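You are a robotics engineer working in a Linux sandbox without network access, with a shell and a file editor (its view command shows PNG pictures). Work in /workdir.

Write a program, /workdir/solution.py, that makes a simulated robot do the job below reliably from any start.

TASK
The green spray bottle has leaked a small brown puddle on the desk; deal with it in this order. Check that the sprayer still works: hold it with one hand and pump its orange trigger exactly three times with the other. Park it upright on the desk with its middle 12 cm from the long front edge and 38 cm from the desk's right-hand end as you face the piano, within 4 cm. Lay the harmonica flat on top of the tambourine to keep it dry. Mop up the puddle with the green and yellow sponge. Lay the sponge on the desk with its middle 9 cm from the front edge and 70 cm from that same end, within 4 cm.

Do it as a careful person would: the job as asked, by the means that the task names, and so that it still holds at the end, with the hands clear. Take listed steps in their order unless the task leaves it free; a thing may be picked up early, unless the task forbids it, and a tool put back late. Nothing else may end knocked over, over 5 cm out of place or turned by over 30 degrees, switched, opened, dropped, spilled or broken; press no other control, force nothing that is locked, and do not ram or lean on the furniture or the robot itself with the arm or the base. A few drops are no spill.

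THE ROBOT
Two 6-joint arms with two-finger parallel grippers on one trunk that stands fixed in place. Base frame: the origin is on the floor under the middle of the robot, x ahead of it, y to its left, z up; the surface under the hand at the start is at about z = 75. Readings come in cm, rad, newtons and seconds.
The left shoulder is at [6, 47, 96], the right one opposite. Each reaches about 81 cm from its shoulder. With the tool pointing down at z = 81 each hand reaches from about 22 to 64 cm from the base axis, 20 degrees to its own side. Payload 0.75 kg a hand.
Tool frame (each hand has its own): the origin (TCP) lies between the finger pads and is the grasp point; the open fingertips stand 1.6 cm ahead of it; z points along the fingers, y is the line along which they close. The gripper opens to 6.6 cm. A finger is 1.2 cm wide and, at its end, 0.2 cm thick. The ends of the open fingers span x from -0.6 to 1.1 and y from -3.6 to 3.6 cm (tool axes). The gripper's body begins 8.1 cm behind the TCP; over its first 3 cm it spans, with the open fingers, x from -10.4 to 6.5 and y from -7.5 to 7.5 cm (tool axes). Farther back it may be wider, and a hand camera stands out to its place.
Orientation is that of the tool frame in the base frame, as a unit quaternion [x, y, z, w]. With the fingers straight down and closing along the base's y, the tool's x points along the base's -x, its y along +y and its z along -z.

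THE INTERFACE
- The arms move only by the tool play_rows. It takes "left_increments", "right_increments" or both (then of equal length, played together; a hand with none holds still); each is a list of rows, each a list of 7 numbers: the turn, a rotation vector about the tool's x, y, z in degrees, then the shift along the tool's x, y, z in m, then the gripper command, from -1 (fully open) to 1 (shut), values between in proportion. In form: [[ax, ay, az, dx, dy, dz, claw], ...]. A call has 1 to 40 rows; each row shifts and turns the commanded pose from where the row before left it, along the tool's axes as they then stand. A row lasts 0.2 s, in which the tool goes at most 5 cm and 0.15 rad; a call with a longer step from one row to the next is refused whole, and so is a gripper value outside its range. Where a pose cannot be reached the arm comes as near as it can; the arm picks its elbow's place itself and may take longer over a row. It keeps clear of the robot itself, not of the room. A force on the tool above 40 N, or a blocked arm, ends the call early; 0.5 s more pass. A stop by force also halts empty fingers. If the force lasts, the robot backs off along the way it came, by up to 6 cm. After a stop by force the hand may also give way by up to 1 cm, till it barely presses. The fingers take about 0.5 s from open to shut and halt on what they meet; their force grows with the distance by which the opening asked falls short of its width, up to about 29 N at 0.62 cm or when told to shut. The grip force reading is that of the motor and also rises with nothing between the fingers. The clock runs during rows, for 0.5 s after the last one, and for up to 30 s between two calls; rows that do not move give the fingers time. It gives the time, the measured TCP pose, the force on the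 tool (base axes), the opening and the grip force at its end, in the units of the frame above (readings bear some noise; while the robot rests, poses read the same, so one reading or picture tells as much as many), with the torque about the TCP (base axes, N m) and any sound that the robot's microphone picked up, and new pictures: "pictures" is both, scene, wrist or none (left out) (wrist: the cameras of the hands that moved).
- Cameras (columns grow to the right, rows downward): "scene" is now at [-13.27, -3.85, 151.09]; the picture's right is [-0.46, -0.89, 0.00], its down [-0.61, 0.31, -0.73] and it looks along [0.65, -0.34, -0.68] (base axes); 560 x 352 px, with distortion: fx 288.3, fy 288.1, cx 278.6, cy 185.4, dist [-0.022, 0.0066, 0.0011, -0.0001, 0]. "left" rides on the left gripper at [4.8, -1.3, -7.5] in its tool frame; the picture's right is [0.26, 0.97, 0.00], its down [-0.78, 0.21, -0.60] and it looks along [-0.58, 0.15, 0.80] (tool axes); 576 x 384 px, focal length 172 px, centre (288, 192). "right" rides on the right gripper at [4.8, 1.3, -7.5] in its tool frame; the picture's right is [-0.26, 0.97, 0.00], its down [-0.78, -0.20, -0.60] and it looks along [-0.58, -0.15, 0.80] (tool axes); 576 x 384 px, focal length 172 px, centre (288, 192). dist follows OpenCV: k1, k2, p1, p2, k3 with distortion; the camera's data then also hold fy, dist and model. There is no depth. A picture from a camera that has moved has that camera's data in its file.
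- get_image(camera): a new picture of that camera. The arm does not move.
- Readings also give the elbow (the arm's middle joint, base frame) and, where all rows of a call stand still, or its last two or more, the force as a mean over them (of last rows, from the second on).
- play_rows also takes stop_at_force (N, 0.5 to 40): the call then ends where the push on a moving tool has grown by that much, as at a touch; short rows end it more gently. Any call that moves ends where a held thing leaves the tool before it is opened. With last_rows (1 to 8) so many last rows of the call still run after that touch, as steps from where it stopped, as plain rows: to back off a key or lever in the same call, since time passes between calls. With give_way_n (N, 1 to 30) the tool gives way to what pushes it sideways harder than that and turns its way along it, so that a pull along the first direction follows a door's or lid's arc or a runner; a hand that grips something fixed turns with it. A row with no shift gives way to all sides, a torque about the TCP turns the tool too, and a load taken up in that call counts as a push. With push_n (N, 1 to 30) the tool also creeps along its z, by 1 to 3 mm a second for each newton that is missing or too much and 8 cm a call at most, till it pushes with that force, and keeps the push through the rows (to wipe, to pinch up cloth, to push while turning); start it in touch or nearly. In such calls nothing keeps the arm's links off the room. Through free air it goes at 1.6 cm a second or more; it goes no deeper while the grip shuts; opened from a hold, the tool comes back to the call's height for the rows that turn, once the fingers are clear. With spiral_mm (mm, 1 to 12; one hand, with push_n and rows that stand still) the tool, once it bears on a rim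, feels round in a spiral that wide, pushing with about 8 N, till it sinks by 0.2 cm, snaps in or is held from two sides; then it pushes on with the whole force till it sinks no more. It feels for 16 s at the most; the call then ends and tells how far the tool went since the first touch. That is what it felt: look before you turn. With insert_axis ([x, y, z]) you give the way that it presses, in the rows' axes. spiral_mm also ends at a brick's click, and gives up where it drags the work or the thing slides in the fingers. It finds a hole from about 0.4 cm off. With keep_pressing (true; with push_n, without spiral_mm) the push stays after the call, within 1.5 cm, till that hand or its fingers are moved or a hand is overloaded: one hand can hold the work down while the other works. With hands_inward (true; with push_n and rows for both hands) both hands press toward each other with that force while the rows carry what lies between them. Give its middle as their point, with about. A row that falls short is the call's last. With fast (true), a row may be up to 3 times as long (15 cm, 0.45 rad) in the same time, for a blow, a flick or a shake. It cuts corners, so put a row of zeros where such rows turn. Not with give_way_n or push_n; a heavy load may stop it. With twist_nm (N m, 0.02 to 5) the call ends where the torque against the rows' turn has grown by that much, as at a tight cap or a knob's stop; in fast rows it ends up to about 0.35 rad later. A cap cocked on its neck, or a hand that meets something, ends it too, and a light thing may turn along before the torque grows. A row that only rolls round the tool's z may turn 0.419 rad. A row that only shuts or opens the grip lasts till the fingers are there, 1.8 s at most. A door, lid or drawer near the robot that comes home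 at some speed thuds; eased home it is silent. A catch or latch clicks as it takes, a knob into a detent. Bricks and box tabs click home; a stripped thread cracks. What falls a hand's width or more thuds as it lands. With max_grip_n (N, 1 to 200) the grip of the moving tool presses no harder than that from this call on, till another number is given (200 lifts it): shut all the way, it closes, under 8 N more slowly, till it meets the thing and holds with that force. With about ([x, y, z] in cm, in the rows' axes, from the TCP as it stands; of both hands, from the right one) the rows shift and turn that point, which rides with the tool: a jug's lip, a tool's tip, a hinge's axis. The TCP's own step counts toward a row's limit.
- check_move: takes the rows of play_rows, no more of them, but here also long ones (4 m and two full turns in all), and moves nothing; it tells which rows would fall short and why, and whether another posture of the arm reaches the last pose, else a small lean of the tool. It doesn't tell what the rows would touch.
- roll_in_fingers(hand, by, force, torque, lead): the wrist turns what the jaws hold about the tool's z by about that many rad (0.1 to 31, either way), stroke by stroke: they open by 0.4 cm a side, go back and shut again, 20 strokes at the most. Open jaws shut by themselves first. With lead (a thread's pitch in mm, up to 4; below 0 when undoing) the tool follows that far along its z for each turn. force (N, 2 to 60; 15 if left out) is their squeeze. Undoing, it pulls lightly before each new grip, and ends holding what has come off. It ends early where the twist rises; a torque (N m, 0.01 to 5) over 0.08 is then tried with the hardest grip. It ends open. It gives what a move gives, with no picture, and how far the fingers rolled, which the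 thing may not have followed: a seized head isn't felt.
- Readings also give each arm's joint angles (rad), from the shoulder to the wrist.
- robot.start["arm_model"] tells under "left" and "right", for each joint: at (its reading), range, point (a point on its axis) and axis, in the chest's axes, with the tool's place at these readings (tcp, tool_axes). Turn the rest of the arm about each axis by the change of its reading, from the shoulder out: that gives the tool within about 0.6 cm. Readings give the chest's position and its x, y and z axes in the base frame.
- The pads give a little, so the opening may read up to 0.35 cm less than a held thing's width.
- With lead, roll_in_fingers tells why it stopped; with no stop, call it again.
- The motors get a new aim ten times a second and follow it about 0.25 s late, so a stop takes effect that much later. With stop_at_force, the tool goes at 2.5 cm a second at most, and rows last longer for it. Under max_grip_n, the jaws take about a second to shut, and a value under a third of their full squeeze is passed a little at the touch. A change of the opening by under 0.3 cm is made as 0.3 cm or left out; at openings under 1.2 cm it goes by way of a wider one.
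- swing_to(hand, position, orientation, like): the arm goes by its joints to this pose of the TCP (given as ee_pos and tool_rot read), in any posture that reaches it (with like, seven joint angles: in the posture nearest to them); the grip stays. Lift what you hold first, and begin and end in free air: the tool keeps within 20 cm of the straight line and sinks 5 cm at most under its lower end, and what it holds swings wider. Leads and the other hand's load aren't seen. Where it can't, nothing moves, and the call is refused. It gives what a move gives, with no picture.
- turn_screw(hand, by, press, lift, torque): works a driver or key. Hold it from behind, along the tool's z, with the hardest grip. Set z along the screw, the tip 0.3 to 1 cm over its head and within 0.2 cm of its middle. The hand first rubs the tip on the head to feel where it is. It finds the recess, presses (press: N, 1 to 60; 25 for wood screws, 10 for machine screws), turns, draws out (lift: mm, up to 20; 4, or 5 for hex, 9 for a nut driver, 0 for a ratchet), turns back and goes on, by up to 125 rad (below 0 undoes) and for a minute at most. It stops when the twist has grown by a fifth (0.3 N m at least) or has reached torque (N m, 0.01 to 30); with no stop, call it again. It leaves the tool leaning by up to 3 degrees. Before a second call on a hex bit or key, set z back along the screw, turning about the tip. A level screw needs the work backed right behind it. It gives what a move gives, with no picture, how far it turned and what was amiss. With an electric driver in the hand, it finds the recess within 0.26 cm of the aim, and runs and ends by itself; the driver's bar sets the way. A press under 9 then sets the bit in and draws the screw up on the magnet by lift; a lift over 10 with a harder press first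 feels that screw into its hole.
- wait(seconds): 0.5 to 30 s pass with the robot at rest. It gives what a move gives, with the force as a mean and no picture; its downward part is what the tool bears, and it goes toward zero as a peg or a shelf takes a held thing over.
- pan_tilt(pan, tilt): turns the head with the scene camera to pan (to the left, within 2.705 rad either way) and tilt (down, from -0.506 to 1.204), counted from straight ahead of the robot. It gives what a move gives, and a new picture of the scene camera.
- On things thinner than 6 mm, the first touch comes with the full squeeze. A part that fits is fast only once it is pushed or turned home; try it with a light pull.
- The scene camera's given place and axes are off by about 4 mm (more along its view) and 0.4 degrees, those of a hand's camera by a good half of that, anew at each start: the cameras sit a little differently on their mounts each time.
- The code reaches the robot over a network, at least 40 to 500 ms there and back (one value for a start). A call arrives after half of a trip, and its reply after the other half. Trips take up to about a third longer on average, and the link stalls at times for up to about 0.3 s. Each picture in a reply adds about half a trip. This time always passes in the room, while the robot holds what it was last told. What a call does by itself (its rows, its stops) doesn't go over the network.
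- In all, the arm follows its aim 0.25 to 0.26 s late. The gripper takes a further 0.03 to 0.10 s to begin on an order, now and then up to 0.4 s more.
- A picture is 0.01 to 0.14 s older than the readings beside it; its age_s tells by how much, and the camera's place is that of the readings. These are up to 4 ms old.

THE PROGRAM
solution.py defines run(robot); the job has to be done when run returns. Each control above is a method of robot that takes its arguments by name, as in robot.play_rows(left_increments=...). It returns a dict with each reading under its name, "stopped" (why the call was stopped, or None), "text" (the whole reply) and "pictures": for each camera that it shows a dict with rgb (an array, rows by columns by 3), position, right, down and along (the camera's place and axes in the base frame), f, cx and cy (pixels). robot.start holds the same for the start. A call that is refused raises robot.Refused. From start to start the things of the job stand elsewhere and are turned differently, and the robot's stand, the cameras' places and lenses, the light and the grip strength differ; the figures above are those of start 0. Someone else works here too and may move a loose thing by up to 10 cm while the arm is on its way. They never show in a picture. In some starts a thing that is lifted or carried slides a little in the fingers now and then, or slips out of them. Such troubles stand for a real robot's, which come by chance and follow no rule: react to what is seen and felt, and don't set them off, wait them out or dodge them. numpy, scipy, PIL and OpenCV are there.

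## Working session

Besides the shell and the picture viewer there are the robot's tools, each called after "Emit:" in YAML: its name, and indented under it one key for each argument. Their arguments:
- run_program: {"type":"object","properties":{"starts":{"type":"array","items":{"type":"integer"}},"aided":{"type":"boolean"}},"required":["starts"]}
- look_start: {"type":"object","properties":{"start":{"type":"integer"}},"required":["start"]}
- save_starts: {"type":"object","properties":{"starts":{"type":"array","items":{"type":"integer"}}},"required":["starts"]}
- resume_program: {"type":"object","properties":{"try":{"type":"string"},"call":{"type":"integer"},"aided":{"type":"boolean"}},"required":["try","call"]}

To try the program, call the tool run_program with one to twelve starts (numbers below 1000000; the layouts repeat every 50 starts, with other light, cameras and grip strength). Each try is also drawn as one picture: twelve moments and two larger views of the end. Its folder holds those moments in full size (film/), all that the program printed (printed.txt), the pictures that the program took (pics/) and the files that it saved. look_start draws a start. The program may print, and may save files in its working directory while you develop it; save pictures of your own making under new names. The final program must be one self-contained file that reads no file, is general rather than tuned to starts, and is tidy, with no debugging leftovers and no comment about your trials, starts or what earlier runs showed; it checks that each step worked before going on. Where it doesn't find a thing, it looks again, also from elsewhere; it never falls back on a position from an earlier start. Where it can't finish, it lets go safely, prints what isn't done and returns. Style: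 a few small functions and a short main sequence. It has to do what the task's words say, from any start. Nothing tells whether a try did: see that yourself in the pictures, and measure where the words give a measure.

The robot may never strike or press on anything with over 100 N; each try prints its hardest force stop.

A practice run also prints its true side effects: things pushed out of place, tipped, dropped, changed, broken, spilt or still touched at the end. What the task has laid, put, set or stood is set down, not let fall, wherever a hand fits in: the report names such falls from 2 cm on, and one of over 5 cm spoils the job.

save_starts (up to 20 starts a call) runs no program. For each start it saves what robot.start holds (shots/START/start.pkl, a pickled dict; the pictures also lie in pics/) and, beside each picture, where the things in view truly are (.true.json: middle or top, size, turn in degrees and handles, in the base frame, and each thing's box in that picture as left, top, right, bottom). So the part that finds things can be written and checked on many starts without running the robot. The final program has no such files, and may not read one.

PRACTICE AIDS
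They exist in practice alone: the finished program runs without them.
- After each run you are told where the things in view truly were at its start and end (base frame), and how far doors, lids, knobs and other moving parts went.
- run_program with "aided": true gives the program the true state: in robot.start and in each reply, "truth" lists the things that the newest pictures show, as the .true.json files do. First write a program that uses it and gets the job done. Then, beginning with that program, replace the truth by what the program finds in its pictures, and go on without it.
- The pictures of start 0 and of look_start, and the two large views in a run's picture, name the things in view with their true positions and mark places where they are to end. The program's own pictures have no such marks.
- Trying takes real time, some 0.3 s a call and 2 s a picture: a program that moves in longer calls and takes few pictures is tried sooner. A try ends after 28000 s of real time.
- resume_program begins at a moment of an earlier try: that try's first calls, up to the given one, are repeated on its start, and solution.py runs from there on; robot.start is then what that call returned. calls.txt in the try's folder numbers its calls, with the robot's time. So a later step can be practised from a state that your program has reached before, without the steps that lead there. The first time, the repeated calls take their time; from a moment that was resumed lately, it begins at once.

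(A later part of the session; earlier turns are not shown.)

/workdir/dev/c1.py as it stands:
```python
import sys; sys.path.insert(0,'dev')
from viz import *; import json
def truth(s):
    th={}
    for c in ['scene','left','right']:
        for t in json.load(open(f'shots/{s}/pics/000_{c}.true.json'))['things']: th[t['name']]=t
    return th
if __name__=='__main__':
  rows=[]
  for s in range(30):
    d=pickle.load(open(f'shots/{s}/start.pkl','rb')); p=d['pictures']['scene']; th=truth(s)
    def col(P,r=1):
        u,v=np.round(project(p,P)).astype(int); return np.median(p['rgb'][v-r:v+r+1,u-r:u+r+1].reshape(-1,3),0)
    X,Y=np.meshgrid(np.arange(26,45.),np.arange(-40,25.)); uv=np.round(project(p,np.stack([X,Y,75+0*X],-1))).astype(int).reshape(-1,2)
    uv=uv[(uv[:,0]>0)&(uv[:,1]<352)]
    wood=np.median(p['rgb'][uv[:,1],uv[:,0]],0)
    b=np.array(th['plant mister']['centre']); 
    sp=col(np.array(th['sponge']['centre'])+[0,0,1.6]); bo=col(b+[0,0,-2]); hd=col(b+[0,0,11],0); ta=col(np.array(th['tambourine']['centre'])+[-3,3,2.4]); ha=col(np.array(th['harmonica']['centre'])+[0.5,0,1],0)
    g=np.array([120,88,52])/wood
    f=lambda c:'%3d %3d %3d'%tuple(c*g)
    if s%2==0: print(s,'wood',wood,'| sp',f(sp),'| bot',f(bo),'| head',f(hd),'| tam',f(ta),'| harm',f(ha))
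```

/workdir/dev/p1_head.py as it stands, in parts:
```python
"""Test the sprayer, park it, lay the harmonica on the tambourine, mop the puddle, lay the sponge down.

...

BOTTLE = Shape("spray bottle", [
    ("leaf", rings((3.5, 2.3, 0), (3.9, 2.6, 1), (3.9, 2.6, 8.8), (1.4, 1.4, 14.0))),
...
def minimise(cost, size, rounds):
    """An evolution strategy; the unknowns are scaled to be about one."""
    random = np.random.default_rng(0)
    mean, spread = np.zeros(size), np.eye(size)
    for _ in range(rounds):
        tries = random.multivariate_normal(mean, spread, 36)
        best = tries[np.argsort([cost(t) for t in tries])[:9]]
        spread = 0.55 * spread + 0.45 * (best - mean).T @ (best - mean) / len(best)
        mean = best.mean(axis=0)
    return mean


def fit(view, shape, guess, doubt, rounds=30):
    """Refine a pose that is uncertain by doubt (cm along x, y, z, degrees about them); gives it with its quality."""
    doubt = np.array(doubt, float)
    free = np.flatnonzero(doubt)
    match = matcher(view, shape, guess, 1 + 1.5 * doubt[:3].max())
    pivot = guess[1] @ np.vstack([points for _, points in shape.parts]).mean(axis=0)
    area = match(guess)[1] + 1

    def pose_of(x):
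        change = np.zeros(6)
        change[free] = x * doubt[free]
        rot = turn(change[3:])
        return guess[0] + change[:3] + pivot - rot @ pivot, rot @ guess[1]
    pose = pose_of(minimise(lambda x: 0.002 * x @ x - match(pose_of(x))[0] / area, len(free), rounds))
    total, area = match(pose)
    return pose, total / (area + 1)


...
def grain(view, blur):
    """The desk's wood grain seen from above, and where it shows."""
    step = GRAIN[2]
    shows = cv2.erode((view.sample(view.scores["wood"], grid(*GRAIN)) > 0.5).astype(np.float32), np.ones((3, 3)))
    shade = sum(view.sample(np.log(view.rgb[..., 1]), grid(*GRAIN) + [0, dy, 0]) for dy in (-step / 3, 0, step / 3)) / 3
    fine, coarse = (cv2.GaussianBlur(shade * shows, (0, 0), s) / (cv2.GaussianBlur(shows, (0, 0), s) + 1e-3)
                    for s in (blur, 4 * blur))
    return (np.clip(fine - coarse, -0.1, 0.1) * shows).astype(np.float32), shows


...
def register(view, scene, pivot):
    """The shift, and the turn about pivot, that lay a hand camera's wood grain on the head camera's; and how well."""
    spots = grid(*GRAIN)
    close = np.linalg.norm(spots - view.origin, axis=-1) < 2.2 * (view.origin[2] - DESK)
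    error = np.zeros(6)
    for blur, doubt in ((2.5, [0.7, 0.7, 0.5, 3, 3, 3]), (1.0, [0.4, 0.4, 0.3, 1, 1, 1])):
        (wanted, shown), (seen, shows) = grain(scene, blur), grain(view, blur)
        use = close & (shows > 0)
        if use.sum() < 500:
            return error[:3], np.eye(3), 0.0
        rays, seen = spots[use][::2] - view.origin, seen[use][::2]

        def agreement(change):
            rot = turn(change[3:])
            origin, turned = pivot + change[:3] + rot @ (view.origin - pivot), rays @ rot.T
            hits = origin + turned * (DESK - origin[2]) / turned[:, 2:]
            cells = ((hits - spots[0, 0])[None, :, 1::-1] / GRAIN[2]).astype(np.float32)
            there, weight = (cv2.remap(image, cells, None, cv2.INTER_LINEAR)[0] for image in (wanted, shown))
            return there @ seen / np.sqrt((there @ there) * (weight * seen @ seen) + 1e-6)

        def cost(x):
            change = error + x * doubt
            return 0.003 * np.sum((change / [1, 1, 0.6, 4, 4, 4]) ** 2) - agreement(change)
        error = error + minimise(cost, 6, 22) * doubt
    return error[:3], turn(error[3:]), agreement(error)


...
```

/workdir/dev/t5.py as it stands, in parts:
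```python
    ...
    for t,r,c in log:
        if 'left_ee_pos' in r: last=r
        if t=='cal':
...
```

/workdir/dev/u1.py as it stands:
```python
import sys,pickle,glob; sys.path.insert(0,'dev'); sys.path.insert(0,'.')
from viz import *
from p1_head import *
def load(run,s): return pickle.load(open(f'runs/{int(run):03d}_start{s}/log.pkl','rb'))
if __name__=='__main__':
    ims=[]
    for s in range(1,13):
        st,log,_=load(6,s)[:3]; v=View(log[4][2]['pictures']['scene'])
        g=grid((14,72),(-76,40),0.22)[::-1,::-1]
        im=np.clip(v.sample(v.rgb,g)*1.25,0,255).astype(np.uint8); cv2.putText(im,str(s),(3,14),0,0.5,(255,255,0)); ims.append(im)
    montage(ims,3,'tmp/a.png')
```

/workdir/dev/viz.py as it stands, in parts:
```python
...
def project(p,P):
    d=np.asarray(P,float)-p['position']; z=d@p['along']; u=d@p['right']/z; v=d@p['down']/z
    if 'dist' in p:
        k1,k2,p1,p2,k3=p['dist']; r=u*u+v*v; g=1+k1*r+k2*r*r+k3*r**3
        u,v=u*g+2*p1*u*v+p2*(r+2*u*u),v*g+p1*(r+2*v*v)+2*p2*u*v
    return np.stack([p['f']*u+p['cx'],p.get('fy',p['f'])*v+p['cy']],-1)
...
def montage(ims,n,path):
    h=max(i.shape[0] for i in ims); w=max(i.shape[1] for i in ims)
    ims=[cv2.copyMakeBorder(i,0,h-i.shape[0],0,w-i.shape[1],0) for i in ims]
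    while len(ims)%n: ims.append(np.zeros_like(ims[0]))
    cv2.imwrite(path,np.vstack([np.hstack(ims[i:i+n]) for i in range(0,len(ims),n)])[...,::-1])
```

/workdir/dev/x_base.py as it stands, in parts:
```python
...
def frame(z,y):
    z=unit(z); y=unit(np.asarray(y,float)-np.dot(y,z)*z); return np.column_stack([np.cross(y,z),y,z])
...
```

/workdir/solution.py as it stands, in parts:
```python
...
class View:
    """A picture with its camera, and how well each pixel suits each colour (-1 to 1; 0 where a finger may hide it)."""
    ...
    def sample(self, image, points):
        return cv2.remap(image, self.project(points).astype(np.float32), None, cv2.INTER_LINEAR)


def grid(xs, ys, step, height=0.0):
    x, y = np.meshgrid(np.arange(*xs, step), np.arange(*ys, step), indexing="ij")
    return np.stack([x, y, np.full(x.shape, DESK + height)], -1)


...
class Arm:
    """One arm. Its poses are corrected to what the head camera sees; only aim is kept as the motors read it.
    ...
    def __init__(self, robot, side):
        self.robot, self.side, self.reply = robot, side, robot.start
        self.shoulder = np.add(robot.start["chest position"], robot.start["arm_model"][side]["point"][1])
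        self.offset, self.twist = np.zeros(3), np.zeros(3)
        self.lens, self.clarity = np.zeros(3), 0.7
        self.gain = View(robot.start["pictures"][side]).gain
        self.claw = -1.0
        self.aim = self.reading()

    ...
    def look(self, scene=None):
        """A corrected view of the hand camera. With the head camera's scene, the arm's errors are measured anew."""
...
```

View /workdir/tmp/a.png

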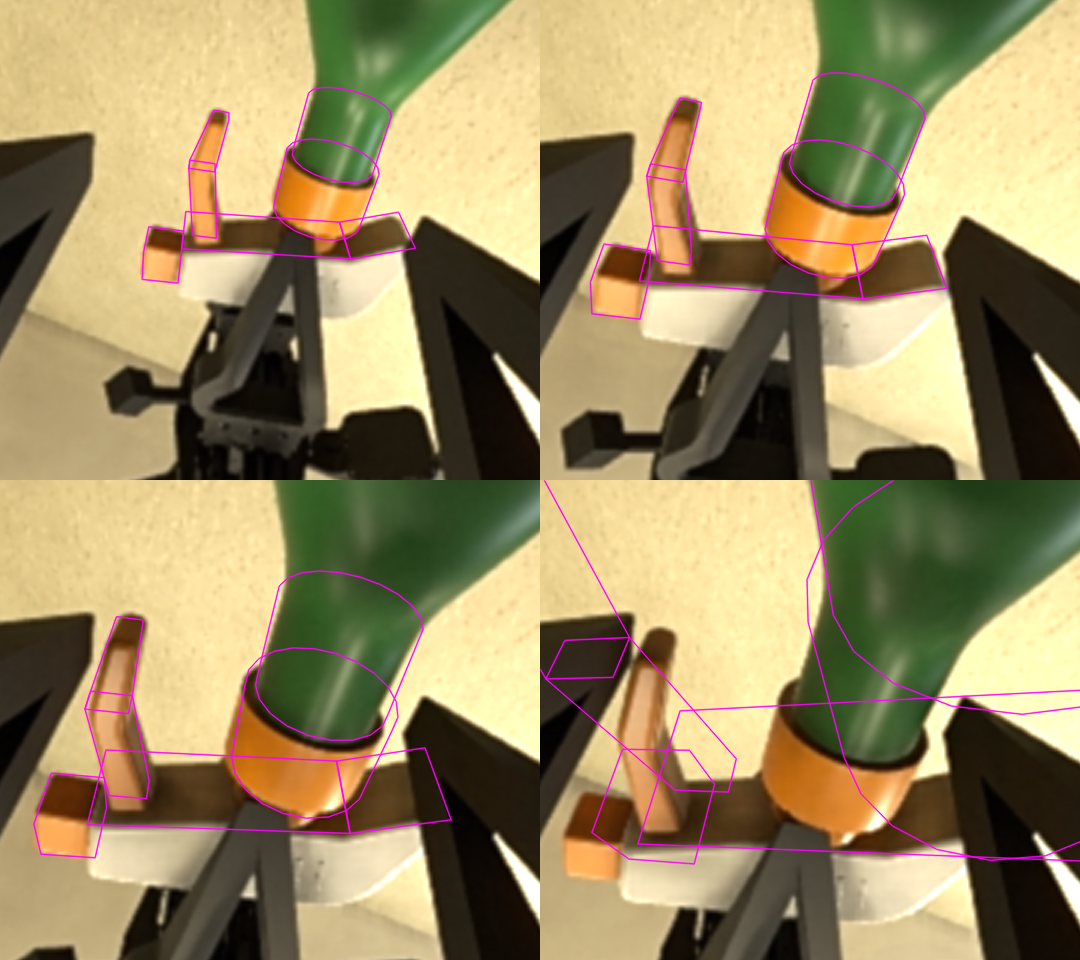

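```bash
cd /workdir; cat > dev/u4.py <<'EOF'
from u1 import *
from c1 import truth
import solution as S
S.note=lambda *a:None
class Fake:
    def __init__(s,st): s.start=st
    def get_image(s,camera): return s.img
def wrist(st,log,side,k,scene):
    r=Fake(st); a=S.Arm(r,side); a.reply=[l[2] for l in log[:k] if 'left_ee_pos' in l[2]][-1]; r.img=log[k-1][2]
    return a.look(scene)
if __name__=='__main__':
    st=load(6,1)[0]
    for j in zip(*[st['arm_model']['left'][k] for k in ('at','range')]): print(j)
    out={}; ims=[]
    for s in range(1,13):
        st,log,_=load(6,s)[:3]; sc=S.View(log[4][2]['pictures']['scene'])
        out[s]=[sc]+[wrist(st,log,*a,sc) for a in (('left',6),('right',7),('left',9))]
        if s in (1,2,4,5,6,10):
          for v in out[s][1:]:
            g=grid((8,52),(-60,60),0.3)[::-1,::-1]
            im=np.clip(v.sample(v.rgb,g)*1.25,0,255).astype(np.uint8); cv2.putText(im,str(s),(3,14),0,0.5,(255,255,0)); ims.append(im)
    pickle.dump({s:[(v.camera,v.gain,v.origin,v.axes) for v in vs] for s,vs in out.items()},open('tmp/views6.pkl','wb'))
    montage(ims,3,'tmp/a.png')
EOF
time python dev/u4.py
```

```text
(0.90722, [-3.05433, 3.05433])
(0.30421, [-1.81514, 1.22173])
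(0.0, [0.0, 0.0])
(1.25926, [0.03491, 3.10669])
(0.0007, [-3.05433, 3.05433])
(1.58895, [-1.8326, 2.19911])
(0.90373, [-3.05433, 3.05433])
real	0m16.881s
user	0m15.557s
sys	0m0.800s
```

View /workdir/tmp/a.png

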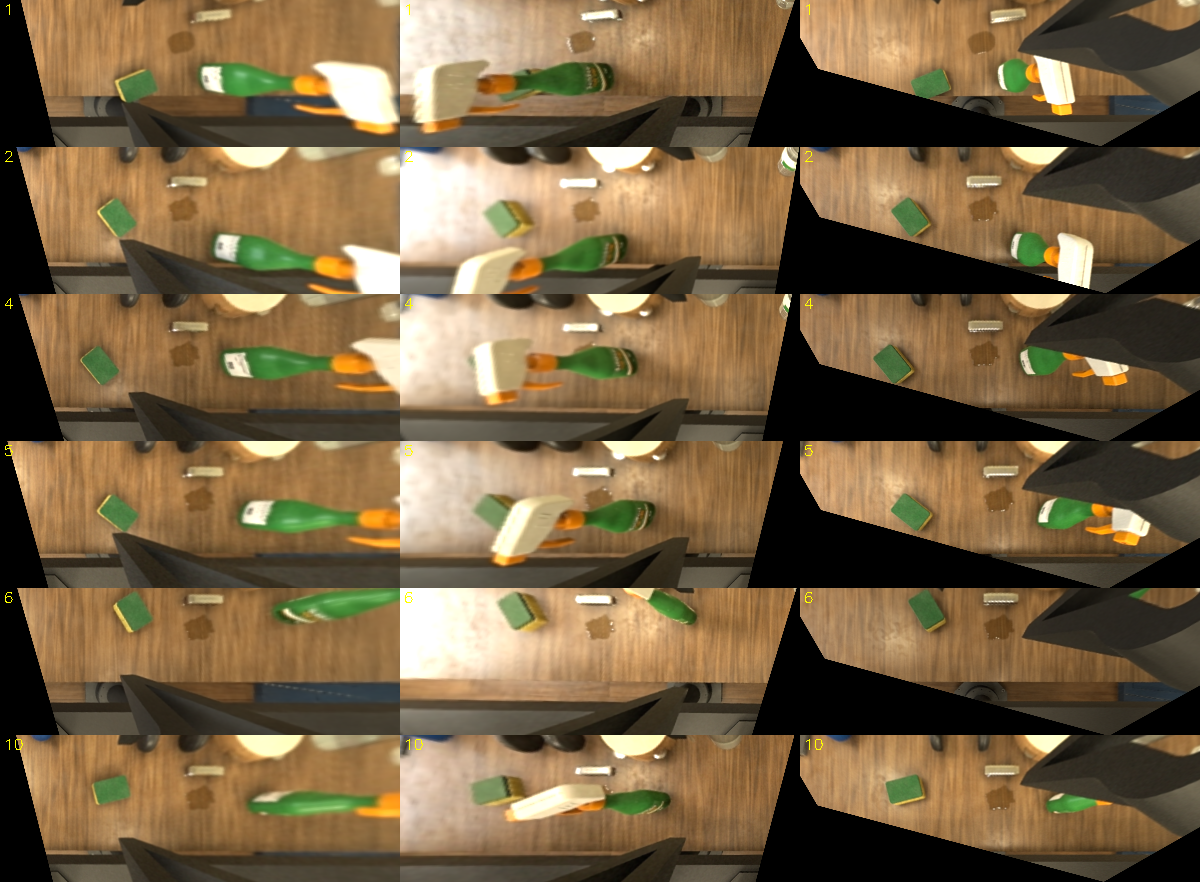

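```bash
cd /workdir; cat > dev/u5.py <<'EOF'
from u1 import *
from c1 import truth
def views(s,_c={}):
    if not _c: _c.update(pickle.load(open('tmp/views6.pkl','rb')))
    out=[]
    for cam,g,o,a in _c[s]:
        v=View(cam,g); v.origin,v.axes=o,a; out.append(v)
    return out
def corner(s):
    t=truth(s)['desk front strip']['top']; return t[0]-13.5,t[1]-115
if __name__=='__main__':
  for s in range(1,13):
    sc,l,r,_=views(s); e,n=corner(s); o=f'{s:2d} '
    for v,ys in ((l,(22,52)),(r,(-50,-28))):
        g=grid((10,32),ys,0.25); L=v.sample(np.log(v.rgb),g)
        L=ndimage.uniform_filter1d(L,8,axis=1)
        d=np.median(np.abs(L[4:]-L[:-4]).max(-1),axis=1); xs=g[2:-2,0,0]
        k=np.abs(xs-e)<1.2; o+=' | in %.2f edge %.2f at %+.1f'%(d[xs>e+1.8].max(),d[k].max(),xs[k][d[k].argmax()]-e)
    g=grid((25,42),(-90,-40),0.25); L=sc.sample(np.log(sc.rgb[...,0]),g); L=ndimage.uniform_filter1d(L,8,axis=1)
    d=np.median(L[:,10:]-L[:,:-10],axis=0); ys=g[0,5:-5,1]; k=np.abs(ys-n)<2.5
    o+=' || in %.2f end %.2f at %+.1f out %.2f'%(d[ys>n+3].max(),d[k].max(),ys[k][d[k].argmax()]-n,d[ys<n-3].max())
    print(o)
EOF
python dev/u5.py
```

```text
 1  | in 0.04 edge 0.36 at +0.0 | in 0.04 edge 0.64 at +0.2 || in 0.06 end 0.46 at +0.2 out 0.13
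 2  | in 0.08 edge 0.48 at -0.8 | in 0.04 edge 0.21 at -0.2 || in 0.09 end 0.35 at -0.2 out 0.12
 3  | in 0.03 edge 0.47 at +0.5 | in 0.05 edge 0.45 at +0.8 || in 0.09 end 0.47 at +1.5 out 0.13
 4  | in 0.13 edge 0.77 at -1.0 | in 0.06 edge 0.40 at -1.0 || in 0.09 end 0.34 at -0.5 out 0.13
 5  | in 0.15 edge 1.09 at -1.0 | in 0.16 edge 1.05 at -0.8 || in 0.05 end 0.42 at +0.2 out 0.13
 6  | in 0.03 edge 0.35 at +0.8 | in 0.03 edge 0.52 at +0.8 || in 0.07 end 0.50 at +0.5 out 0.12
 7  | in 0.08 edge 0.48 at -1.0 | in 0.07 edge 0.52 at -1.0 || in 0.06 end 0.39 at +0.5 out 0.13
 8  | in 0.11 edge 1.01 at -1.0 | in 0.16 edge 0.96 at -1.0 || in 0.12 end 0.39 at +1.0 out 0.12
 9  | in 0.04 edge 0.45 at +0.0 | in 0.05 edge 0.59 at +0.8 || in 0.07 end 0.49 at +0.2 out 0.13
10  | in 0.09 edge 0.51 at -0.8 | in 0.08 edge 0.49 at -1.0 || in 0.06 end 0.41 at +0.8 out 0.14
11  | in 0.20 edge 0.86 at -0.8 | in 0.11 edge 0.89 at -1.0 || in 0.06 end 0.43 at -0.2 out 0.11
12  | in 0.04 edge 0.30 at +0.2 | in 0.04 edge 0.38 at +1.0 || in 0.09 end 0.49 at +0.2 out 0.10
```

```bash
cd /workdir; cat > dev/u6.py <<'EOF'
from u5 import *
ims=[]
for s in (1,2,3,6,7,9,11,12):
    sc,l,r,l2=views(s); e,n=corner(s)
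    for v in (sc,l2):
        g=grid((e+4,e+28),(n+50,n+80),0.25)[::-1,::-1]; L=v.sample(np.log(v.rgb),g)
        R=L-np.median(L.reshape(-1,3),0)
        c=R[40:56,52:68].reshape(-1,3); w=R[60:90,:40].reshape(-1,3)
        sat=lambda a:a[...,0]-a[...,2]
        print(s,'pud',c.mean(0),'sat %.2f sd %.2f'%(sat(c).mean(),sat(c).std()),'wood sd',w.std(0),'%.2f'%sat(w).std()) if s<7 else 0
        ims+= [np.clip(np.exp(L)*1.4,0,255).astype(np.uint8),np.dstack([np.clip(128+400*sat(R),0,255)]*3).astype(np.uint8),np.dstack([np.clip(128-300*R[...,2],0,255)]*3).astype(np.uint8)]
montage(ims,12,'tmp/a.png')
EOF
python dev/u6.py
```

```text
1 pud [-0.19 -0.27 -0.42] sat 0.24 sd 0.03 wood sd [0.3  0.11 0.13] 0.23
1 pud [-0.21 -0.31 -0.49] sat 0.28 sd 0.03 wood sd [0.27 0.13 0.16] 0.19
2 pud [-0.15 -0.23 -0.43] sat 0.29 sd 0.04 wood sd [0.08 0.07 0.08] 0.03
2 pud [-0.17 -0.26 -0.51] sat 0.34 sd 0.05 wood sd [0.08 0.08 0.09] 0.03
3 pud [-0.16 -0.24 -0.39] sat 0.23 sd 0.02 wood sd [0.3  0.07 0.08] 0.26
3 pud [-0.18 -0.28 -0.47] sat 0.29 sd 0.05 wood sd [0.31 0.11 0.1 ] 0.28
6 pud [-0.27 -0.33 -0.56] sat 0.29 sd 0.06 wood sd [0.05 0.06 0.06] 0.03
6 pud [-0.27 -0.35 -0.63] sat 0.35 sd 0.10 wood sd [0.05 0.06 0.06] 0.03
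```

View /workdir/tmp/a.png

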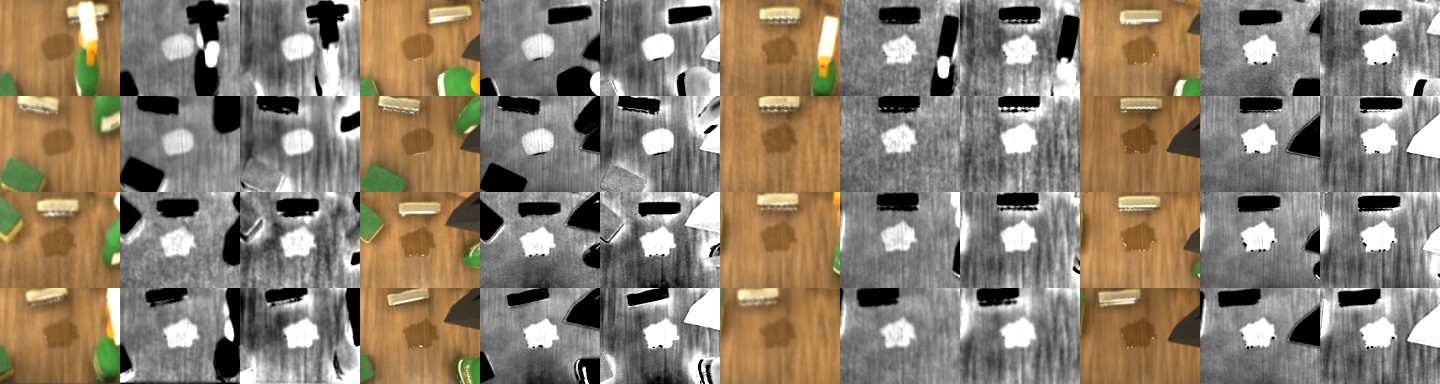

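```bash
cd /workdir; mkdir -p src; cat > src/a_see.py <<'EOF'
"""Test the sprayer, park it, lay the harmonica on the tambourine, mop up the puddle, lay the sponge down.

Lengths are in cm and in the base frame. A pose is a pair (position, rotation matrix).
"""
from collections import namedtuple

import cv2
import numpy as np
from scipy import ndimage
from scipy.spatial import cKDTree
from scipy.spatial.transform import Rotation

DESK = 75.0
UP = np.array([0.0, 0.0, 1.0])


class Trouble(Exception):
    """Something is not as it should be; the step is begun anew."""


def require(condition, complaint):
    if not condition:
        raise Trouble(complaint)


# ---------------------------------------------------------------- geometry

def turn(degrees):
    return Rotation.from_rotvec(np.array(degrees, float), degrees=True).as_matrix()


def yawed(degrees):
    return turn(UP * degrees)


def heading(pose):
    return np.degrees(np.arctan2(pose[1][1, 0], pose[1][0, 0]))


def chain(a, b):
    return a[0] + a[1] @ b[0], a[1] @ b[1]


def inverse(pose):
    return -pose[1].T @ pose[0], pose[1].T


def placed(points, pose):
    return pose[0] + points @ pose[1].T


def shifted(pose, by):
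    return pose[0] + by, pose[1]


def on_desk(xy, yaw=0.0, height=0.0):
    return np.array([xy[0], xy[1], DESK + height]), yawed(yaw)


def apart(a, b):
    return np.linalg.norm(np.asarray(a)[..., :2] - np.asarray(b)[..., :2], axis=-1)


def grid(xs, ys, step, height=0.0):
    x, y = np.meshgrid(np.arange(*xs, step), np.arange(*ys, step), indexing="ij")
    return np.stack([x, y, np.full(x.shape, DESK + height)], -1)


LEVEL, DOWN = turn([0, 90, 0]), turn([0, 180, 0])


# ---------------------------------------------------------------- the things

# Parts are convex and of one colour. A search begins at patches of the colour of mark, its height and its size.
Shape = namedtuple("Shape", "name parts mark least")
# Grips are poses of the tool in the thing's frame; widths is the range of the opening that holds it.
Thing = namedtuple("Thing", "shape grips squeeze widths lift")


def rings(*levels):
    angles = np.linspace(0, 2 * np.pi, 20, endpoint=False)
    return np.array([(a * np.cos(t), b * np.sin(t), z) for a, b, z in levels for t in angles])


def slab(half_width, *profile):
    return np.array([(x, y, z) for x, z in profile for y in (-half_width, half_width)])


def block(half_length, half_width, low, high):
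    return slab(half_width, *[(x, z) for x in (-half_length, half_length) for z in (low, high)])


def vertices(shape):
    return np.vstack([points for _, points in shape.parts])


def grips(point, leans, inset=0.0):
    """Grips from above that close across a thing, leaning along it; a leaning hand takes it nearer to that end."""
    return [(np.add(point, [inset * np.sign(lean), 0, 0]), turn([0, lean, 0]) @ yawed(flip) @ DOWN)
            for lean in sorted({*leans, *np.negative(leans)}) for flip in (0, 180)]


NECK = rings((1.37, 1.37, 14.5), (1.37, 1.37, 16.5))
COLLAR = rings((1.63, 1.63, 16.5), (1.63, 1.63, 18.5))
TRIGGER_AND_NOZZLE = [slab(0.5, (3.55, 20.1), (4.33, 20.1), (4.76, 17.3), (3.9, 17.3)),
                      slab(0.5, (3.9, 17.3), (4.76, 17.3), (4.22, 15.5), (3.72, 15.5)),
                      slab(0.8, (4.75, 20.7), (6.1, 20.7), (6.1, 22.0), (4.75, 22.0))]
BOTTLE = Thing(Shape("spray bottle", [
    ("leaf", rings((3.5, 2.3, 0), (3.9, 2.6, 1), (3.9, 2.6, 8.8), (1.4, 1.4, 14.5))),
    ("leaf", NECK),
    *[("orange", part) for part in (COLLAR, *TRIGGER_AND_NOZZLE)],
    ("white", slab(1.2, (-1.5, 19.7), (-2.9, 21.3), (-2.4, 22.2), (-1.7, 22.5), (4.7, 22.5), (4.7, 20.1))),
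    ("white", slab(1.2, (-3.6, 18.8), (-1.5, 19.7), (-2.6, 21.9))),
], ("leaf", 6.0, 5.0), 0.15), grips((0.3, 0, 20.7), (0, 15, 30, 45, 60)), 0.0, (1.8, 2.8), 3.5)
SPRAYER = Shape("sprayer", [
    ("green", NECK),
    *[("warm", part) for part in (COLLAR, *TRIGGER_AND_NOZZLE)],
    ("warm", slab(1.1, (4.75, 20.1), (-1.45, 19.65))),
    ("warm", slab(1.1, (-3.6, 18.75), (-1.45, 19.65))),
], None, 0.5)
SPONGE = Thing(Shape("sponge", [
    ("yellow", block(4.5, 3.0, 0, 2.4)),
    ("moss", block(4.5, 3.0, 2.4, 3.2)),
], ("moss", 3.0, 5.0), 0.3), grips((0, 0, 2.8), (0, 15, 25, 35)), 0.0, (1.5, 6.3), 3.0)
HARMONICA = Thing(Shape("harmonica", [
    ("wood", block(6.6, 3.0, 0, 1.0)),
    ("metal", block(5.1, 1.4, 0, 2.1)),
], ("metal", 1.2, 3.0), 0.3), grips((0, 0, 2.1), (0, 15, 25, 35), 2.0), 0.0, (2.3, 3.3), 7.0)
DRUM_HEIGHT = 4.8
TAMBOURINE = Shape("tambourine", [
    ("dull", rings((12, 12, DRUM_HEIGHT - 0.1))),
    ("skin", rings((9.7, 9.7, DRUM_HEIGHT))),
], ("skin", DRUM_HEIGHT, 14.0), 0.3)
HARMONICA_ON_DRUM = Shape("harmonica on the tambourine", [
    ("skin", block(6.2, 2.8, 0, 1.0)),
    ("dull", block(5.1, 1.4, 0, 2.1)),
], None, 0.3)


# ---------------------------------------------------------------- seeing

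WOOD = np.array([120.0, 88.0, 52.0])    # pictures are balanced so that the desk has this colour
WEIGHT = {"orange": 3.0, "wood": 0.5, "green": 0.4}
GRAIN = (22, 66), (-58, 50), 0.4


def ramp(x, zero, one):
    return np.clip((x - zero) / (one - zero), 0, 1)


def colour_scores(rgb):
    """How well each pixel suits each colour, from -1 to 1; 0 where a dark finger may hide it."""
    red, green, blue = np.log(rgb).transpose(2, 0, 1)
    warm, cool, light = red - green, blue - green, rgb.max(axis=2)
    dark = ramp(light, 70, 50) * ramp(warm, -0.25, -0.1) * ramp(cool, -0.65, -0.45)
    verdant = ramp(warm, 0.05, -0.15) * ramp(light, 15, 30)
    pale = ramp(warm, 0.24, 0.18) * ramp(warm, -0.2, -0.05) * ramp(cool, -0.46, -0.36)
    skin = pale * ramp(light, 180, 210)
    suits = {
        "wood": ramp(warm, 0.17, 0.25) * ramp(cool, -0.33, -0.43) * ramp(cool, -1.25, -1.05) * ramp(light, 35, 55),
        "leaf": verdant * (0.5 + 0.5 * ramp(cool, -0.6, -0.75)),
        "moss": verdant * ramp(cool, -0.95, -0.75),
        "green": verdant,
        "warm": ramp(warm, 0.13, 0.23),
        "orange": ramp(warm, 0.25, 0.35) * ramp(cool, -0.85, -1.15),
        "yellow": ramp(warm, 0.36, 0.26) * ramp(warm, -0.05, 0.1) * ramp(cool, -0.65, -0.85),
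        "white": pale * ramp(light, 80, 110) * (0.5 + 0.5 * ramp(cool, -0.28, -0.2)),
        "metal": pale * ramp(light, 50, 80),
        "skin": skin,
        "dull": 1 - skin,
    }
    return {colour: ((2 * suit - 1) * (1 - dark)).astype(np.float32) for colour, suit in suits.items()}


class View:
    """A picture with its camera."""

    def __init__(self, picture, gain=None):
        self.camera = picture
        self.origin = np.array(picture["position"], float)
        self.axes = np.array([picture["right"], picture["down"], picture["along"]], float)
        rgb = cv2.GaussianBlur(np.asarray(picture["rgb"], np.float32), (0, 0), 0.6) + 1
        if gain is None:
            desk = self.sample(rgb, grid((26, 46), (-40, 30), 0.5)).reshape(-1, 3)
            gain = WOOD / np.median(desk[desk[:, 0] > 1.6 * desk[:, 2]], axis=0)
        self.gain, self.rgb = gain, (rgb * gain).astype(np.float32)
        self.scores = colour_scores(self.rgb)

    def project(self, points):
        x, y, z = np.moveaxis((points - self.origin) @ self.axes.T, -1, 0)
        x, y = x / np.maximum(z, 0.5), y / np.maximum(z, 0.5)
        lens = self.camera
        if "dist" in lens:
            k1, k2, p1, p2, k3 = lens["dist"]
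            r = np.minimum(x * x + y * y, 4)
            radial = 1 + r * (k1 + r * (k2 + r * k3))
            x, y = (x * radial + 2 * p1 * x * y + p2 * (r + 2 * x * x),
                    y * radial + 2 * p2 * x * y + p1 * (r + 2 * y * y))
        return np.stack([lens["f"] * x + lens["cx"], lens.get("fy", lens["f"]) * y + lens["cy"]], -1) - 0.5

    def sample(self, image, points):
        return cv2.remap(image, self.project(points).astype(np.float32), None, cv2.INTER_LINEAR)

    def bare(self, points):
        return self.sample(self.scores["wood"], points) > 0

    def overlook(self, points, colour):
        """Take nothing within the outline of these points to be of that colour."""
        mask = np.zeros(self.rgb.shape[:2], np.uint8)
        cv2.fillConvexPoly(mask, cv2.convexHull(self.project(points).astype(np.int32)), 1)
        self.scores[colour][cv2.dilate(mask, np.ones((7, 7))) > 0] = -1


def matcher(view, shape, near, margin):
    """A function that draws the shape at a pose close to near, and gives each colour's summed score and area."""
    corners, colours = vertices(shape), [colour for colour, _ in shape.parts]
    cuts = np.cumsum([len(points) for _, points in shape.parts])[:-1]
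    middles = np.array([points.mean(axis=0) for _, points in shape.parts])
    reach = view.project(placed(corners, near)[:, None] + block(margin, margin, -margin, margin)).reshape(-1, 2)
    low = np.clip(reach.min(axis=0), 0, view.rgb.shape[1::-1])
    size = np.clip(reach.max(axis=0), 0, view.rgb.shape[1::-1]) - low + 1
    zoom = np.clip(260 / size.max(), 0.7, 5)
    width, height = (size * zoom + 1).astype(int).tolist()
    names = sorted(set(colours))
    layers = [cv2.warpAffine(view.scores[name], np.column_stack([np.eye(2), -low]) * zoom, (width, height))
              for name in names]
    weights = np.array([WEIGHT.get(name, 1.0) for name in names]) / zoom ** 2

    def match(pose):
        outlines = np.split(((view.project(placed(corners, pose)) - low) * zoom * 16).astype(np.int32), cuts)
        canvas = np.zeros((height, width), np.uint8)
        for k in np.argsort(-np.linalg.norm(placed(middles, pose) - view.origin, axis=1)):
            cv2.fillConvexPoly(canvas, cv2.convexHull(outlines[k]), names.index(colours[k]) + 1, shift=4)
        masks = [cv2.compare(canvas, k + 1, cv2.CMP_EQ) for k in range(len(names))]
        areas = weights * [cv2.countNonZero(mask) for mask in masks]
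        return areas * [cv2.mean(layer, mask)[0] for layer, mask in zip(layers, masks)], areas
    return match


def quality(totals, areas):
    """Midway between the mean score and that of the worst of the main colours."""
    main = areas >= 0.2 * areas.sum()
    return (totals.sum() / (areas.sum() + 1) + np.min(totals[main] / (areas[main] + 1))) / 2


def minimise(cost, size, rounds):
    """An evolution strategy; the unknowns are scaled to be about one."""
    random = np.random.default_rng(0)
    mean, spread = np.zeros(size), np.eye(size)
    for _ in range(rounds):
        tries = random.multivariate_normal(mean, spread, 36)
        best = tries[np.argsort([cost(t) for t in tries])[:9]]
        spread = 0.55 * spread + 0.45 * (best - mean).T @ (best - mean) / len(best)
        mean = best.mean(axis=0)
    return mean


def fit(view, shape, guess, doubt, rounds=25):
    """Refine a pose that is uncertain by doubt (cm along x, y, z, degrees about them); gives it with its quality."""
    doubt = np.array(doubt, float)
    free = np.flatnonzero(doubt)
    match = matcher(view, shape, guess, 1 + 1.5 * doubt[:3].max())
    pivot = guess[1] @ vertices(shape).mean(axis=0)
    area = match(guess)[1].sum() + 1

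    def pose_of(x):
        change = np.zeros(6)
        change[free] = x * doubt[free]
        rot = turn(change[3:])
        return guess[0] + change[:3] + pivot - rot @ pivot, rot @ guess[1]
    pose = pose_of(minimise(lambda x: 0.002 * x @ x - match(pose_of(x))[0].sum() / area, len(free), rounds))
    return pose, quality(*match(pose))


def best_fit(view, shape, spots, height=0.0):
    """The best upright pose of a shape, in any turn, near any of the spots; with its quality."""
    guesses = []
    for spot in spots:
        match = matcher(view, shape, on_desk(spot, 0, height), 5)
        poses = [on_desk(spot, yaw, height) for yaw in range(0, 360, 20)]
        guesses += sorted(((quality(*match(pose)), pose) for pose in poses), key=lambda guess: -guess[0])[:3]
    guesses.sort(key=lambda guess: -guess[0])
    fits = [fit(view, shape, pose, (1, 1, 0, 0, 0, 15), 6) for _, pose in guesses[:12]]
    return fit(view, shape, max(fits, key=lambda found: found[1])[0], (0.7, 0.7, 0, 0, 0, 8), 14)


def search(view, shape):
    """The best pose of a shape anywhere on the near part of the desk, with its quality."""
    colour, height, size = shape.mark
    spots = grid((14, 62 + size), (-56, 56), 0.5, height)
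    score = ndimage.uniform_filter(view.sample(view.scores[colour], spots), int(2 * size))
    score -= 0.5 * ndimage.uniform_filter(score, int(6 * size))
    peaks = sorted(np.argwhere(score == ndimage.maximum_filter(score, 11)), key=lambda peak: -score[tuple(peak)])
    return best_fit(view, shape, [spots[i, j] for i, j in peaks[:25]])


def border(view, lines):
    """The first point on lines over the desk (steps of 0.25 cm, line by line) where its colour ends, or None."""
    shade = ndimage.uniform_filter(view.sample(np.log(view.rgb), lines), (2, 8, 1))
    change = np.median(np.abs(shade[6:] - shade[:-6]).max(axis=-1), axis=1)
    steps = np.flatnonzero(change > 0.2)
    return lines[steps[0] + 5, 0] if len(steps) else None


def stains(view, spots):
    """Which of the spots (a grid of 0.25 cm) lie in a patch that is darker and browner than the desk around it."""
    red, _, blue = view.sample(np.log(view.rgb), spots).transpose(2, 0, 1)
    bare = view.bare(spots)

    def excess(shade):
        coarse = np.where(bare, shade, np.median(shade[bare]))[::4, ::4].astype(np.float32)
        usual = cv2.resize(ndimage.median_filter(coarse, 17), shade.shape[::-1])
        return cv2.GaussianBlur(shade - usual, (0, 0), 1)
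    return ndimage.binary_opening(bare & (excess(red - blue) > 0.11) & (excess(blue) < -0.18), np.ones((3, 3)))


def grain(view, blur):
    """The desk's wood grain seen from above, and where it shows."""
    spots, step = grid(*GRAIN), GRAIN[2]
    shows = cv2.erode((view.sample(view.scores["wood"], spots) > 0.5).astype(np.float32), np.ones((3, 3)))
    shade = sum(view.sample(np.log(view.rgb[..., 1]), spots + [0, dy, 0]) for dy in (-step / 3, 0, step / 3)) / 3
    fine, coarse = (cv2.GaussianBlur(shade * shows, (0, 0), s) / (cv2.GaussianBlur(shows, (0, 0), s) + 1e-3)
                    for s in (blur, 4 * blur))
    return (np.clip(fine - coarse, -0.1, 0.1) * shows).astype(np.float32), shows


def register(view, scene, pivot):
    """The shift, and the turn about pivot, that lay a hand camera's wood grain on the head camera's; and how well."""
    spots = grid(*GRAIN)
    close = np.linalg.norm(spots - view.origin, axis=-1) < 2.2 * (view.origin[2] - DESK)
    error = np.zeros(6)
    for blur, doubt in ((2.5, [0.7, 0.7, 0.5, 3, 3, 3]), (1.0, [0.4, 0.4, 0.3, 1, 1, 1])):
        (wanted, shown), (seen, shows) = grain(scene, blur), grain(view, blur)
        use = close & (shows > 0)
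        if use.sum() < 500:
            return error[:3], np.eye(3), 0.0
        rays, seen = spots[use][::2] - view.origin, seen[use][::2]

        def agreement(change):
            rot = turn(change[3:])
            origin, turned = pivot + change[:3] + rot @ (view.origin - pivot), rays @ rot.T
            hits = origin + turned * (DESK - origin[2]) / turned[:, 2:]
            cells = ((hits - spots[0, 0])[None, :, 1::-1] / GRAIN[2]).astype(np.float32)
            there, weight = (cv2.remap(image, cells, None, cv2.INTER_LINEAR)[0] for image in (wanted, shown))
            return there @ seen / np.sqrt((there @ there) * (weight * seen @ seen) + 1e-6)

        def cost(x):
            change = error + x * doubt
            return 0.003 * np.sum((change / [1, 1, 0.6, 4, 4, 4]) ** 2) - agreement(change)
        error = error + minimise(cost, 6, 22) * doubt
    return error[:3], turn(error[3:]), agreement(error)


def lens_error(view, tool):
    """How far a hand camera lies from its given place (tool axes), by the open fingertips; and how clear they are."""
    window = np.stack(np.meshgrid(*[np.arange(-28, 28.1, 0.25)] * 2), -1)
    patch = window[64:-64, 64:-64]
    across, aside, clarity = 0.05 * np.eye(3), np.zeros(3), 1.0
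    for side in (-1, 1):
        corner = np.array([0.85, 3.3 * side, 1.6])
        tip, end, ridge = view.project(placed(corner + [[0, 0, 0], [-1, 0, 0], [0.25, 0.75 * side, -1]], tool))
        light = cv2.remap(view.rgb.max(axis=2), (tip + window).astype(np.float32), None, cv2.INTER_LINEAR)
        wedge = (patch @ np.linalg.inv([end - tip, ridge - tip]) >= 0).all(axis=-1)
        template = ((np.linalg.norm(patch, axis=-1) < 12) * (2.0 * wedge - 1)).astype(np.float32)
        _, score, _, cell = cv2.minMaxLoc(cv2.matchTemplate(ramp(light, 90, 55), template, cv2.TM_CCORR))
        pixel = tip + np.array(cell) / 4 - 15.5 - [view.camera["cx"], view.camera["cy"]]
        ray = tool[1].T @ view.axes.T @ [*pixel, view.camera["f"]]
        off_ray = np.eye(3) - np.outer(ray, ray) / (ray @ ray)
        across, aside = across + off_ray, aside + off_ray @ (corner - tool[1].T @ (view.origin - tool[0]))
        clarity = min(clarity, score / (template > 0).sum())
    return np.linalg.solve(across, aside), clarity
EOF
cat > dev/v1.py <<'EOF'
import sys,pickle,time; sys.path[:0]=['src','dev']
from a_see import *
from viz import montage
from c1 import truth
def views(s,_c={}):
    if not _c: _c.update(pickle.load(open('tmp/views6.pkl','rb')))
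    out=[]
    for cam,g,o,a in _c[s]:
        v=View(cam,g); v.origin,v.axes=o,a; out.append(v)
    return out
def corner(s):
    t=truth(s)['desk front strip']['top']; return np.array([t[0]-13.5,t[1]-115])
def true_pose(t):
    n=t['name']
    if n=='sponge':
        c=np.array(t['corners']); e=max([c[1]-c[0],c[2]-c[1]],key=lambda v:np.linalg.norm(v[:2]))
        return on_desk(t['centre'],np.degrees(np.arctan2(e[1],e[0])))
    if n=='plant mister':
        R=yawed(t['yaw']+180); return on_desk(np.array(t['centre'])-1.15*R[:,0],t['yaw']+180)
    return on_desk(t['centre'],t['yaw'])
SH={'plant mister':BOTTLE.shape,'sponge':SPONGE.shape,'harmonica':HARMONICA.shape,'tambourine':TAMBOURINE}
if __name__=='__main__':
  for s in range(1,13):
    v,l,r,_=views(s); th=truth(s); out=f'{s:2d}'; t0=time.time()
    for n,sh in SH.items():
        p,q=search(v,sh); tp=true_pose(th[n]); m=360 if n[0]=='p' else 180
        if n[0]=='p': v.overlook(placed(vertices(sh),p),'metal')
        out+=' | %s %4.1f %4.1f %3.0f q%.2f'%(n[:2],*(p[0]-tp[0])[:2],0 if sh is TAMBOURINE else (heading(p)-heading(tp)+m/2)%m-m/2,q)
    c=corner(s)
    e=[border(w,grid((8,32),ys,0.25)[::-1])[0]-c[0] for w,ys in ((l,(22,52)),(r,(-50,-28)))]
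    n=border(v,grid((25,42),(-90,-40),0.25).transpose(1,0,2)[::-1])[1]-c[1]
    g=grid((c[0]+2,c[0]+32),(c[1]+30,c[1]+100),.25); m=stains(v,g)&(apart(g,p[0])>14); lab,k=ndimage.label(m); sz=np.bincount(lab.ravel())[1:]/16
    print(out,'| e %.1f %.1f n %.1f'%(*e,n),'pud',np.round(g[lab==1+sz.argmax()].mean(0)[:2]-c,1),np.sort(sz)[::-1][:3].round(),'%.0fs'%(time.time()-t0))
EOF
python dev/v1.py
```

```text
 1 | pl -0.1  0.1  -0 q0.41 | sp  0.1  0.3  -0 q0.87 | ha 10.3 -30.6 -26 q0.55 | ta -0.3  0.2   0 q0.95 | e 0.2 0.2 n 10.5 pud [16.2 65.3] [38.  2.  2.] 4s
 2 | pl -1.7  0.1 178 q0.17 | sp -0.8 -0.2  -1 q0.85 | ha -0.8 -0.2   1 q0.58 | ta -1.5 -0.2   0 q0.95 | e 0.5 0.0 n -0.2 pud [15.2 64.8] [44.  9.  1.] 4s
 3 | pl -0.1  0.2   5 q0.19 | sp  0.4  0.1  -1 q0.79 | ha  0.3  0.2   0 q0.70 | ta -0.2 -0.2   0 q0.64 | e 0.8 0.5 n 11.5 pud [16.3 65.3] [37.  7.] 4s
 4 | pl -0.7 -0.5  -1 q0.55 | sp -0.2 -0.5  -0 q0.86 | ha -0.2 -0.6   1 q0.73 | ta -0.8 -0.6   0 q0.85 | e 1.2 0.0 n -0.8 pud [15.8 64.6] [44.  8.] 4s
 5 | pl  0.1  0.1   1 q0.52 | sp  0.2  0.0  -1 q0.82 | ha  0.4  0.0   1 q0.53 | ta -0.2  0.1   0 q0.87 | e 1.5 1.5 n 0.2 pud [16.3 65. ] [45.  9.  1.] 4s
 6 | pl  0.2  0.2 -10 q0.54 | sp  1.1  0.1  -1 q0.82 | ha  1.1  0.1   1 q0.50 | ta  0.4 -0.0   0 q0.95 | e 0.8 0.5 n 10.5 pud [17.  65.1] [47. 12.  2.] 4s
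 7 | pl -0.9  0.1   2 q0.45 | sp -0.9  0.3  -2 q0.13 | ha -0.9  0.4   2 q0.69 | ta -1.5  0.5   0 q0.71 | e 0.5 0.5 n 0.5 pud [15.1 65.4] [45.  5.  1.] 4s
 8 | pl -0.1  0.6   2 q0.51 | sp  0.3  0.0   2 q0.83 | ha  9.8 -37.4 -19 q0.53 | ta -0.6  0.5   0 q0.94 | e 0.2 1.5 n 1.0 pud [16.3 65.2] [43.  3.  2.] 4s
 9 | pl  1.5  0.2  87 q0.15 | sp  0.3  0.2   1 q0.31 | ha 10.7 -37.8 -20 q0.55 | ta  0.1  0.4   0 q0.95 | e 0.0 1.0 n 10.5 pud [16.5 65.2] [46. 11.  4.] 4s
10 | pl -1.3  0.5 -174 q0.12 | sp -1.3 -0.8  -1 q0.28 | ha -1.1 -0.2   2 q0.49 | ta -2.0  0.2   0 q0.79 | e 0.8 0.5 n 0.8 pud [15.  64.8] [43.  6.  2.] 4s
11 | pl  0.3 -0.2  -4 q0.59 | sp  0.3 -0.5  -1 q0.83 | ha  9.0 -42.0 -25 q0.49 | ta -0.4 -0.3   0 q0.95 | e 2.0 1.2 n 0.0 pud [16.3 64.5] [45.  5.  4.] 4s
12 | pl  0.1  0.8 -163 q0.14 | sp  0.3  0.1   2 q0.40 | ha  0.1  0.3   2 q0.71 | ta -0.1  0.5   0 q0.83 | e 0.2 0.8 n 10.5 pud [16.4 65.3] [45. 10.  2.] 4s
```

```bash
cd /workdir; cat > dev/v2.py <<'EOF'
from v1 import *
np.set_printoptions(precision=2,suppress=True)
ims=[]
for s in range(1,13):
    v,l,r,l2=views(s); th=truth(s); c=corner(s); out=f'{s:2d}'
    tp=true_pose(th['harmonica'])
    for w,g in ((v,tp),(v,on_desk(c+[34,27.5],70)),(l2,tp)):
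        p,q=fit(w,HARMONICA.shape,g,(1,1,0,0,0,10)); t,a=matcher(w,HARMONICA.shape,p,1)(p)
        px=w.sample(w.rgb,placed(grid((-3,3),(-.8,.8),.2,0)-[0,0,DESK-2.1],p)).reshape(-1,3); m=np.median(px,0)
        out+=' | %s rgb %3d w%.2f c%.2f'%(t/a,m[0],np.log(m[0]/m[1]),np.log(m[2]/m[1]))
        if s<7 or s in(8,11):
            uv=w.project(p[0]); ims.append(cv2.resize(np.clip(cv2.getRectSubPix(w.rgb,(64,48),tuple(uv.tolist())),0,255).astype(np.uint8),None,fx=4,fy=4,interpolation=cv2.INTER_CUBIC))
    print(out)
montage(ims,6,'tmp/a.png')
EOF
python dev/v2.py
```

```text
 1 | [0.67 0.55] rgb 220 w0.07 c-0.21 | [0.74 0.45] rgb 136 w0.05 c-0.26 | [0.57 0.99] rgb 149 w0.11 c-0.32
 2 | [0.51 0.97] rgb 165 w0.10 c-0.29 | [0.73 0.41] rgb 117 w0.06 c-0.28 | [0.71 0.97] rgb 144 w0.10 c-0.28
 3 | [0.66 0.93] rgb 172 w0.08 c-0.28 | [0.81 0.27] rgb 109 w0.09 c-0.28 | [0.54 0.99] rgb 137 w0.09 c-0.30
 4 | [0.69 0.94] rgb 166 w0.09 c-0.29 | [0.72 0.43] rgb 131 w0.06 c-0.27 | [0.53 0.99] rgb 124 w0.12 c-0.32
 5 | [0.44 0.99] rgb 165 w0.11 c-0.31 | [0.69 0.46] rgb 137 w0.07 c-0.26 | [0.54 0.99] rgb 141 w0.11 c-0.31
 6 | [0.42 0.97] rgb 161 w0.10 c-0.31 | [ 0.87 -0.12] rgb 104 w0.10 c-0.29 | [0.33 1.  ] rgb 127 w0.11 c-0.33
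 7 | [0.65 0.92] rgb 165 w0.10 c-0.29 | [0.69 0.41] rgb 136 w0.05 c-0.26 | [0.45 1.  ] rgb 146 w0.12 c-0.30
 8 | [0.58 0.94] rgb 170 w0.10 c-0.28 | [0.7  0.46] rgb 128 w0.05 c-0.27 | [0.59 0.99] rgb 135 w0.10 c-0.29
 9 | [0.53 0.97] rgb 168 w0.09 c-0.30 | [0.74 0.47] rgb 128 w0.06 c-0.26 | [0.59 0.99] rgb 148 w0.10 c-0.31
10 | [0.4  0.97] rgb 163 w0.11 c-0.31 | [0.83 0.08] rgb 109 w0.10 c-0.28 | [0.33 0.99] rgb 146 w0.12 c-0.34
11 | [0.32 0.98] rgb 164 w0.10 c-0.31 | [0.69 0.43] rgb 121 w0.06 c-0.27 | [0.37 1.  ] rgb 136 w0.11 c-0.32
12 | [0.68 0.94] rgb 166 w0.10 c-0.29 | [0.73 0.47] rgb 142 w0.04 c-0.26 | [0.56 0.99] rgb 129 w0.12 c-0.34
```

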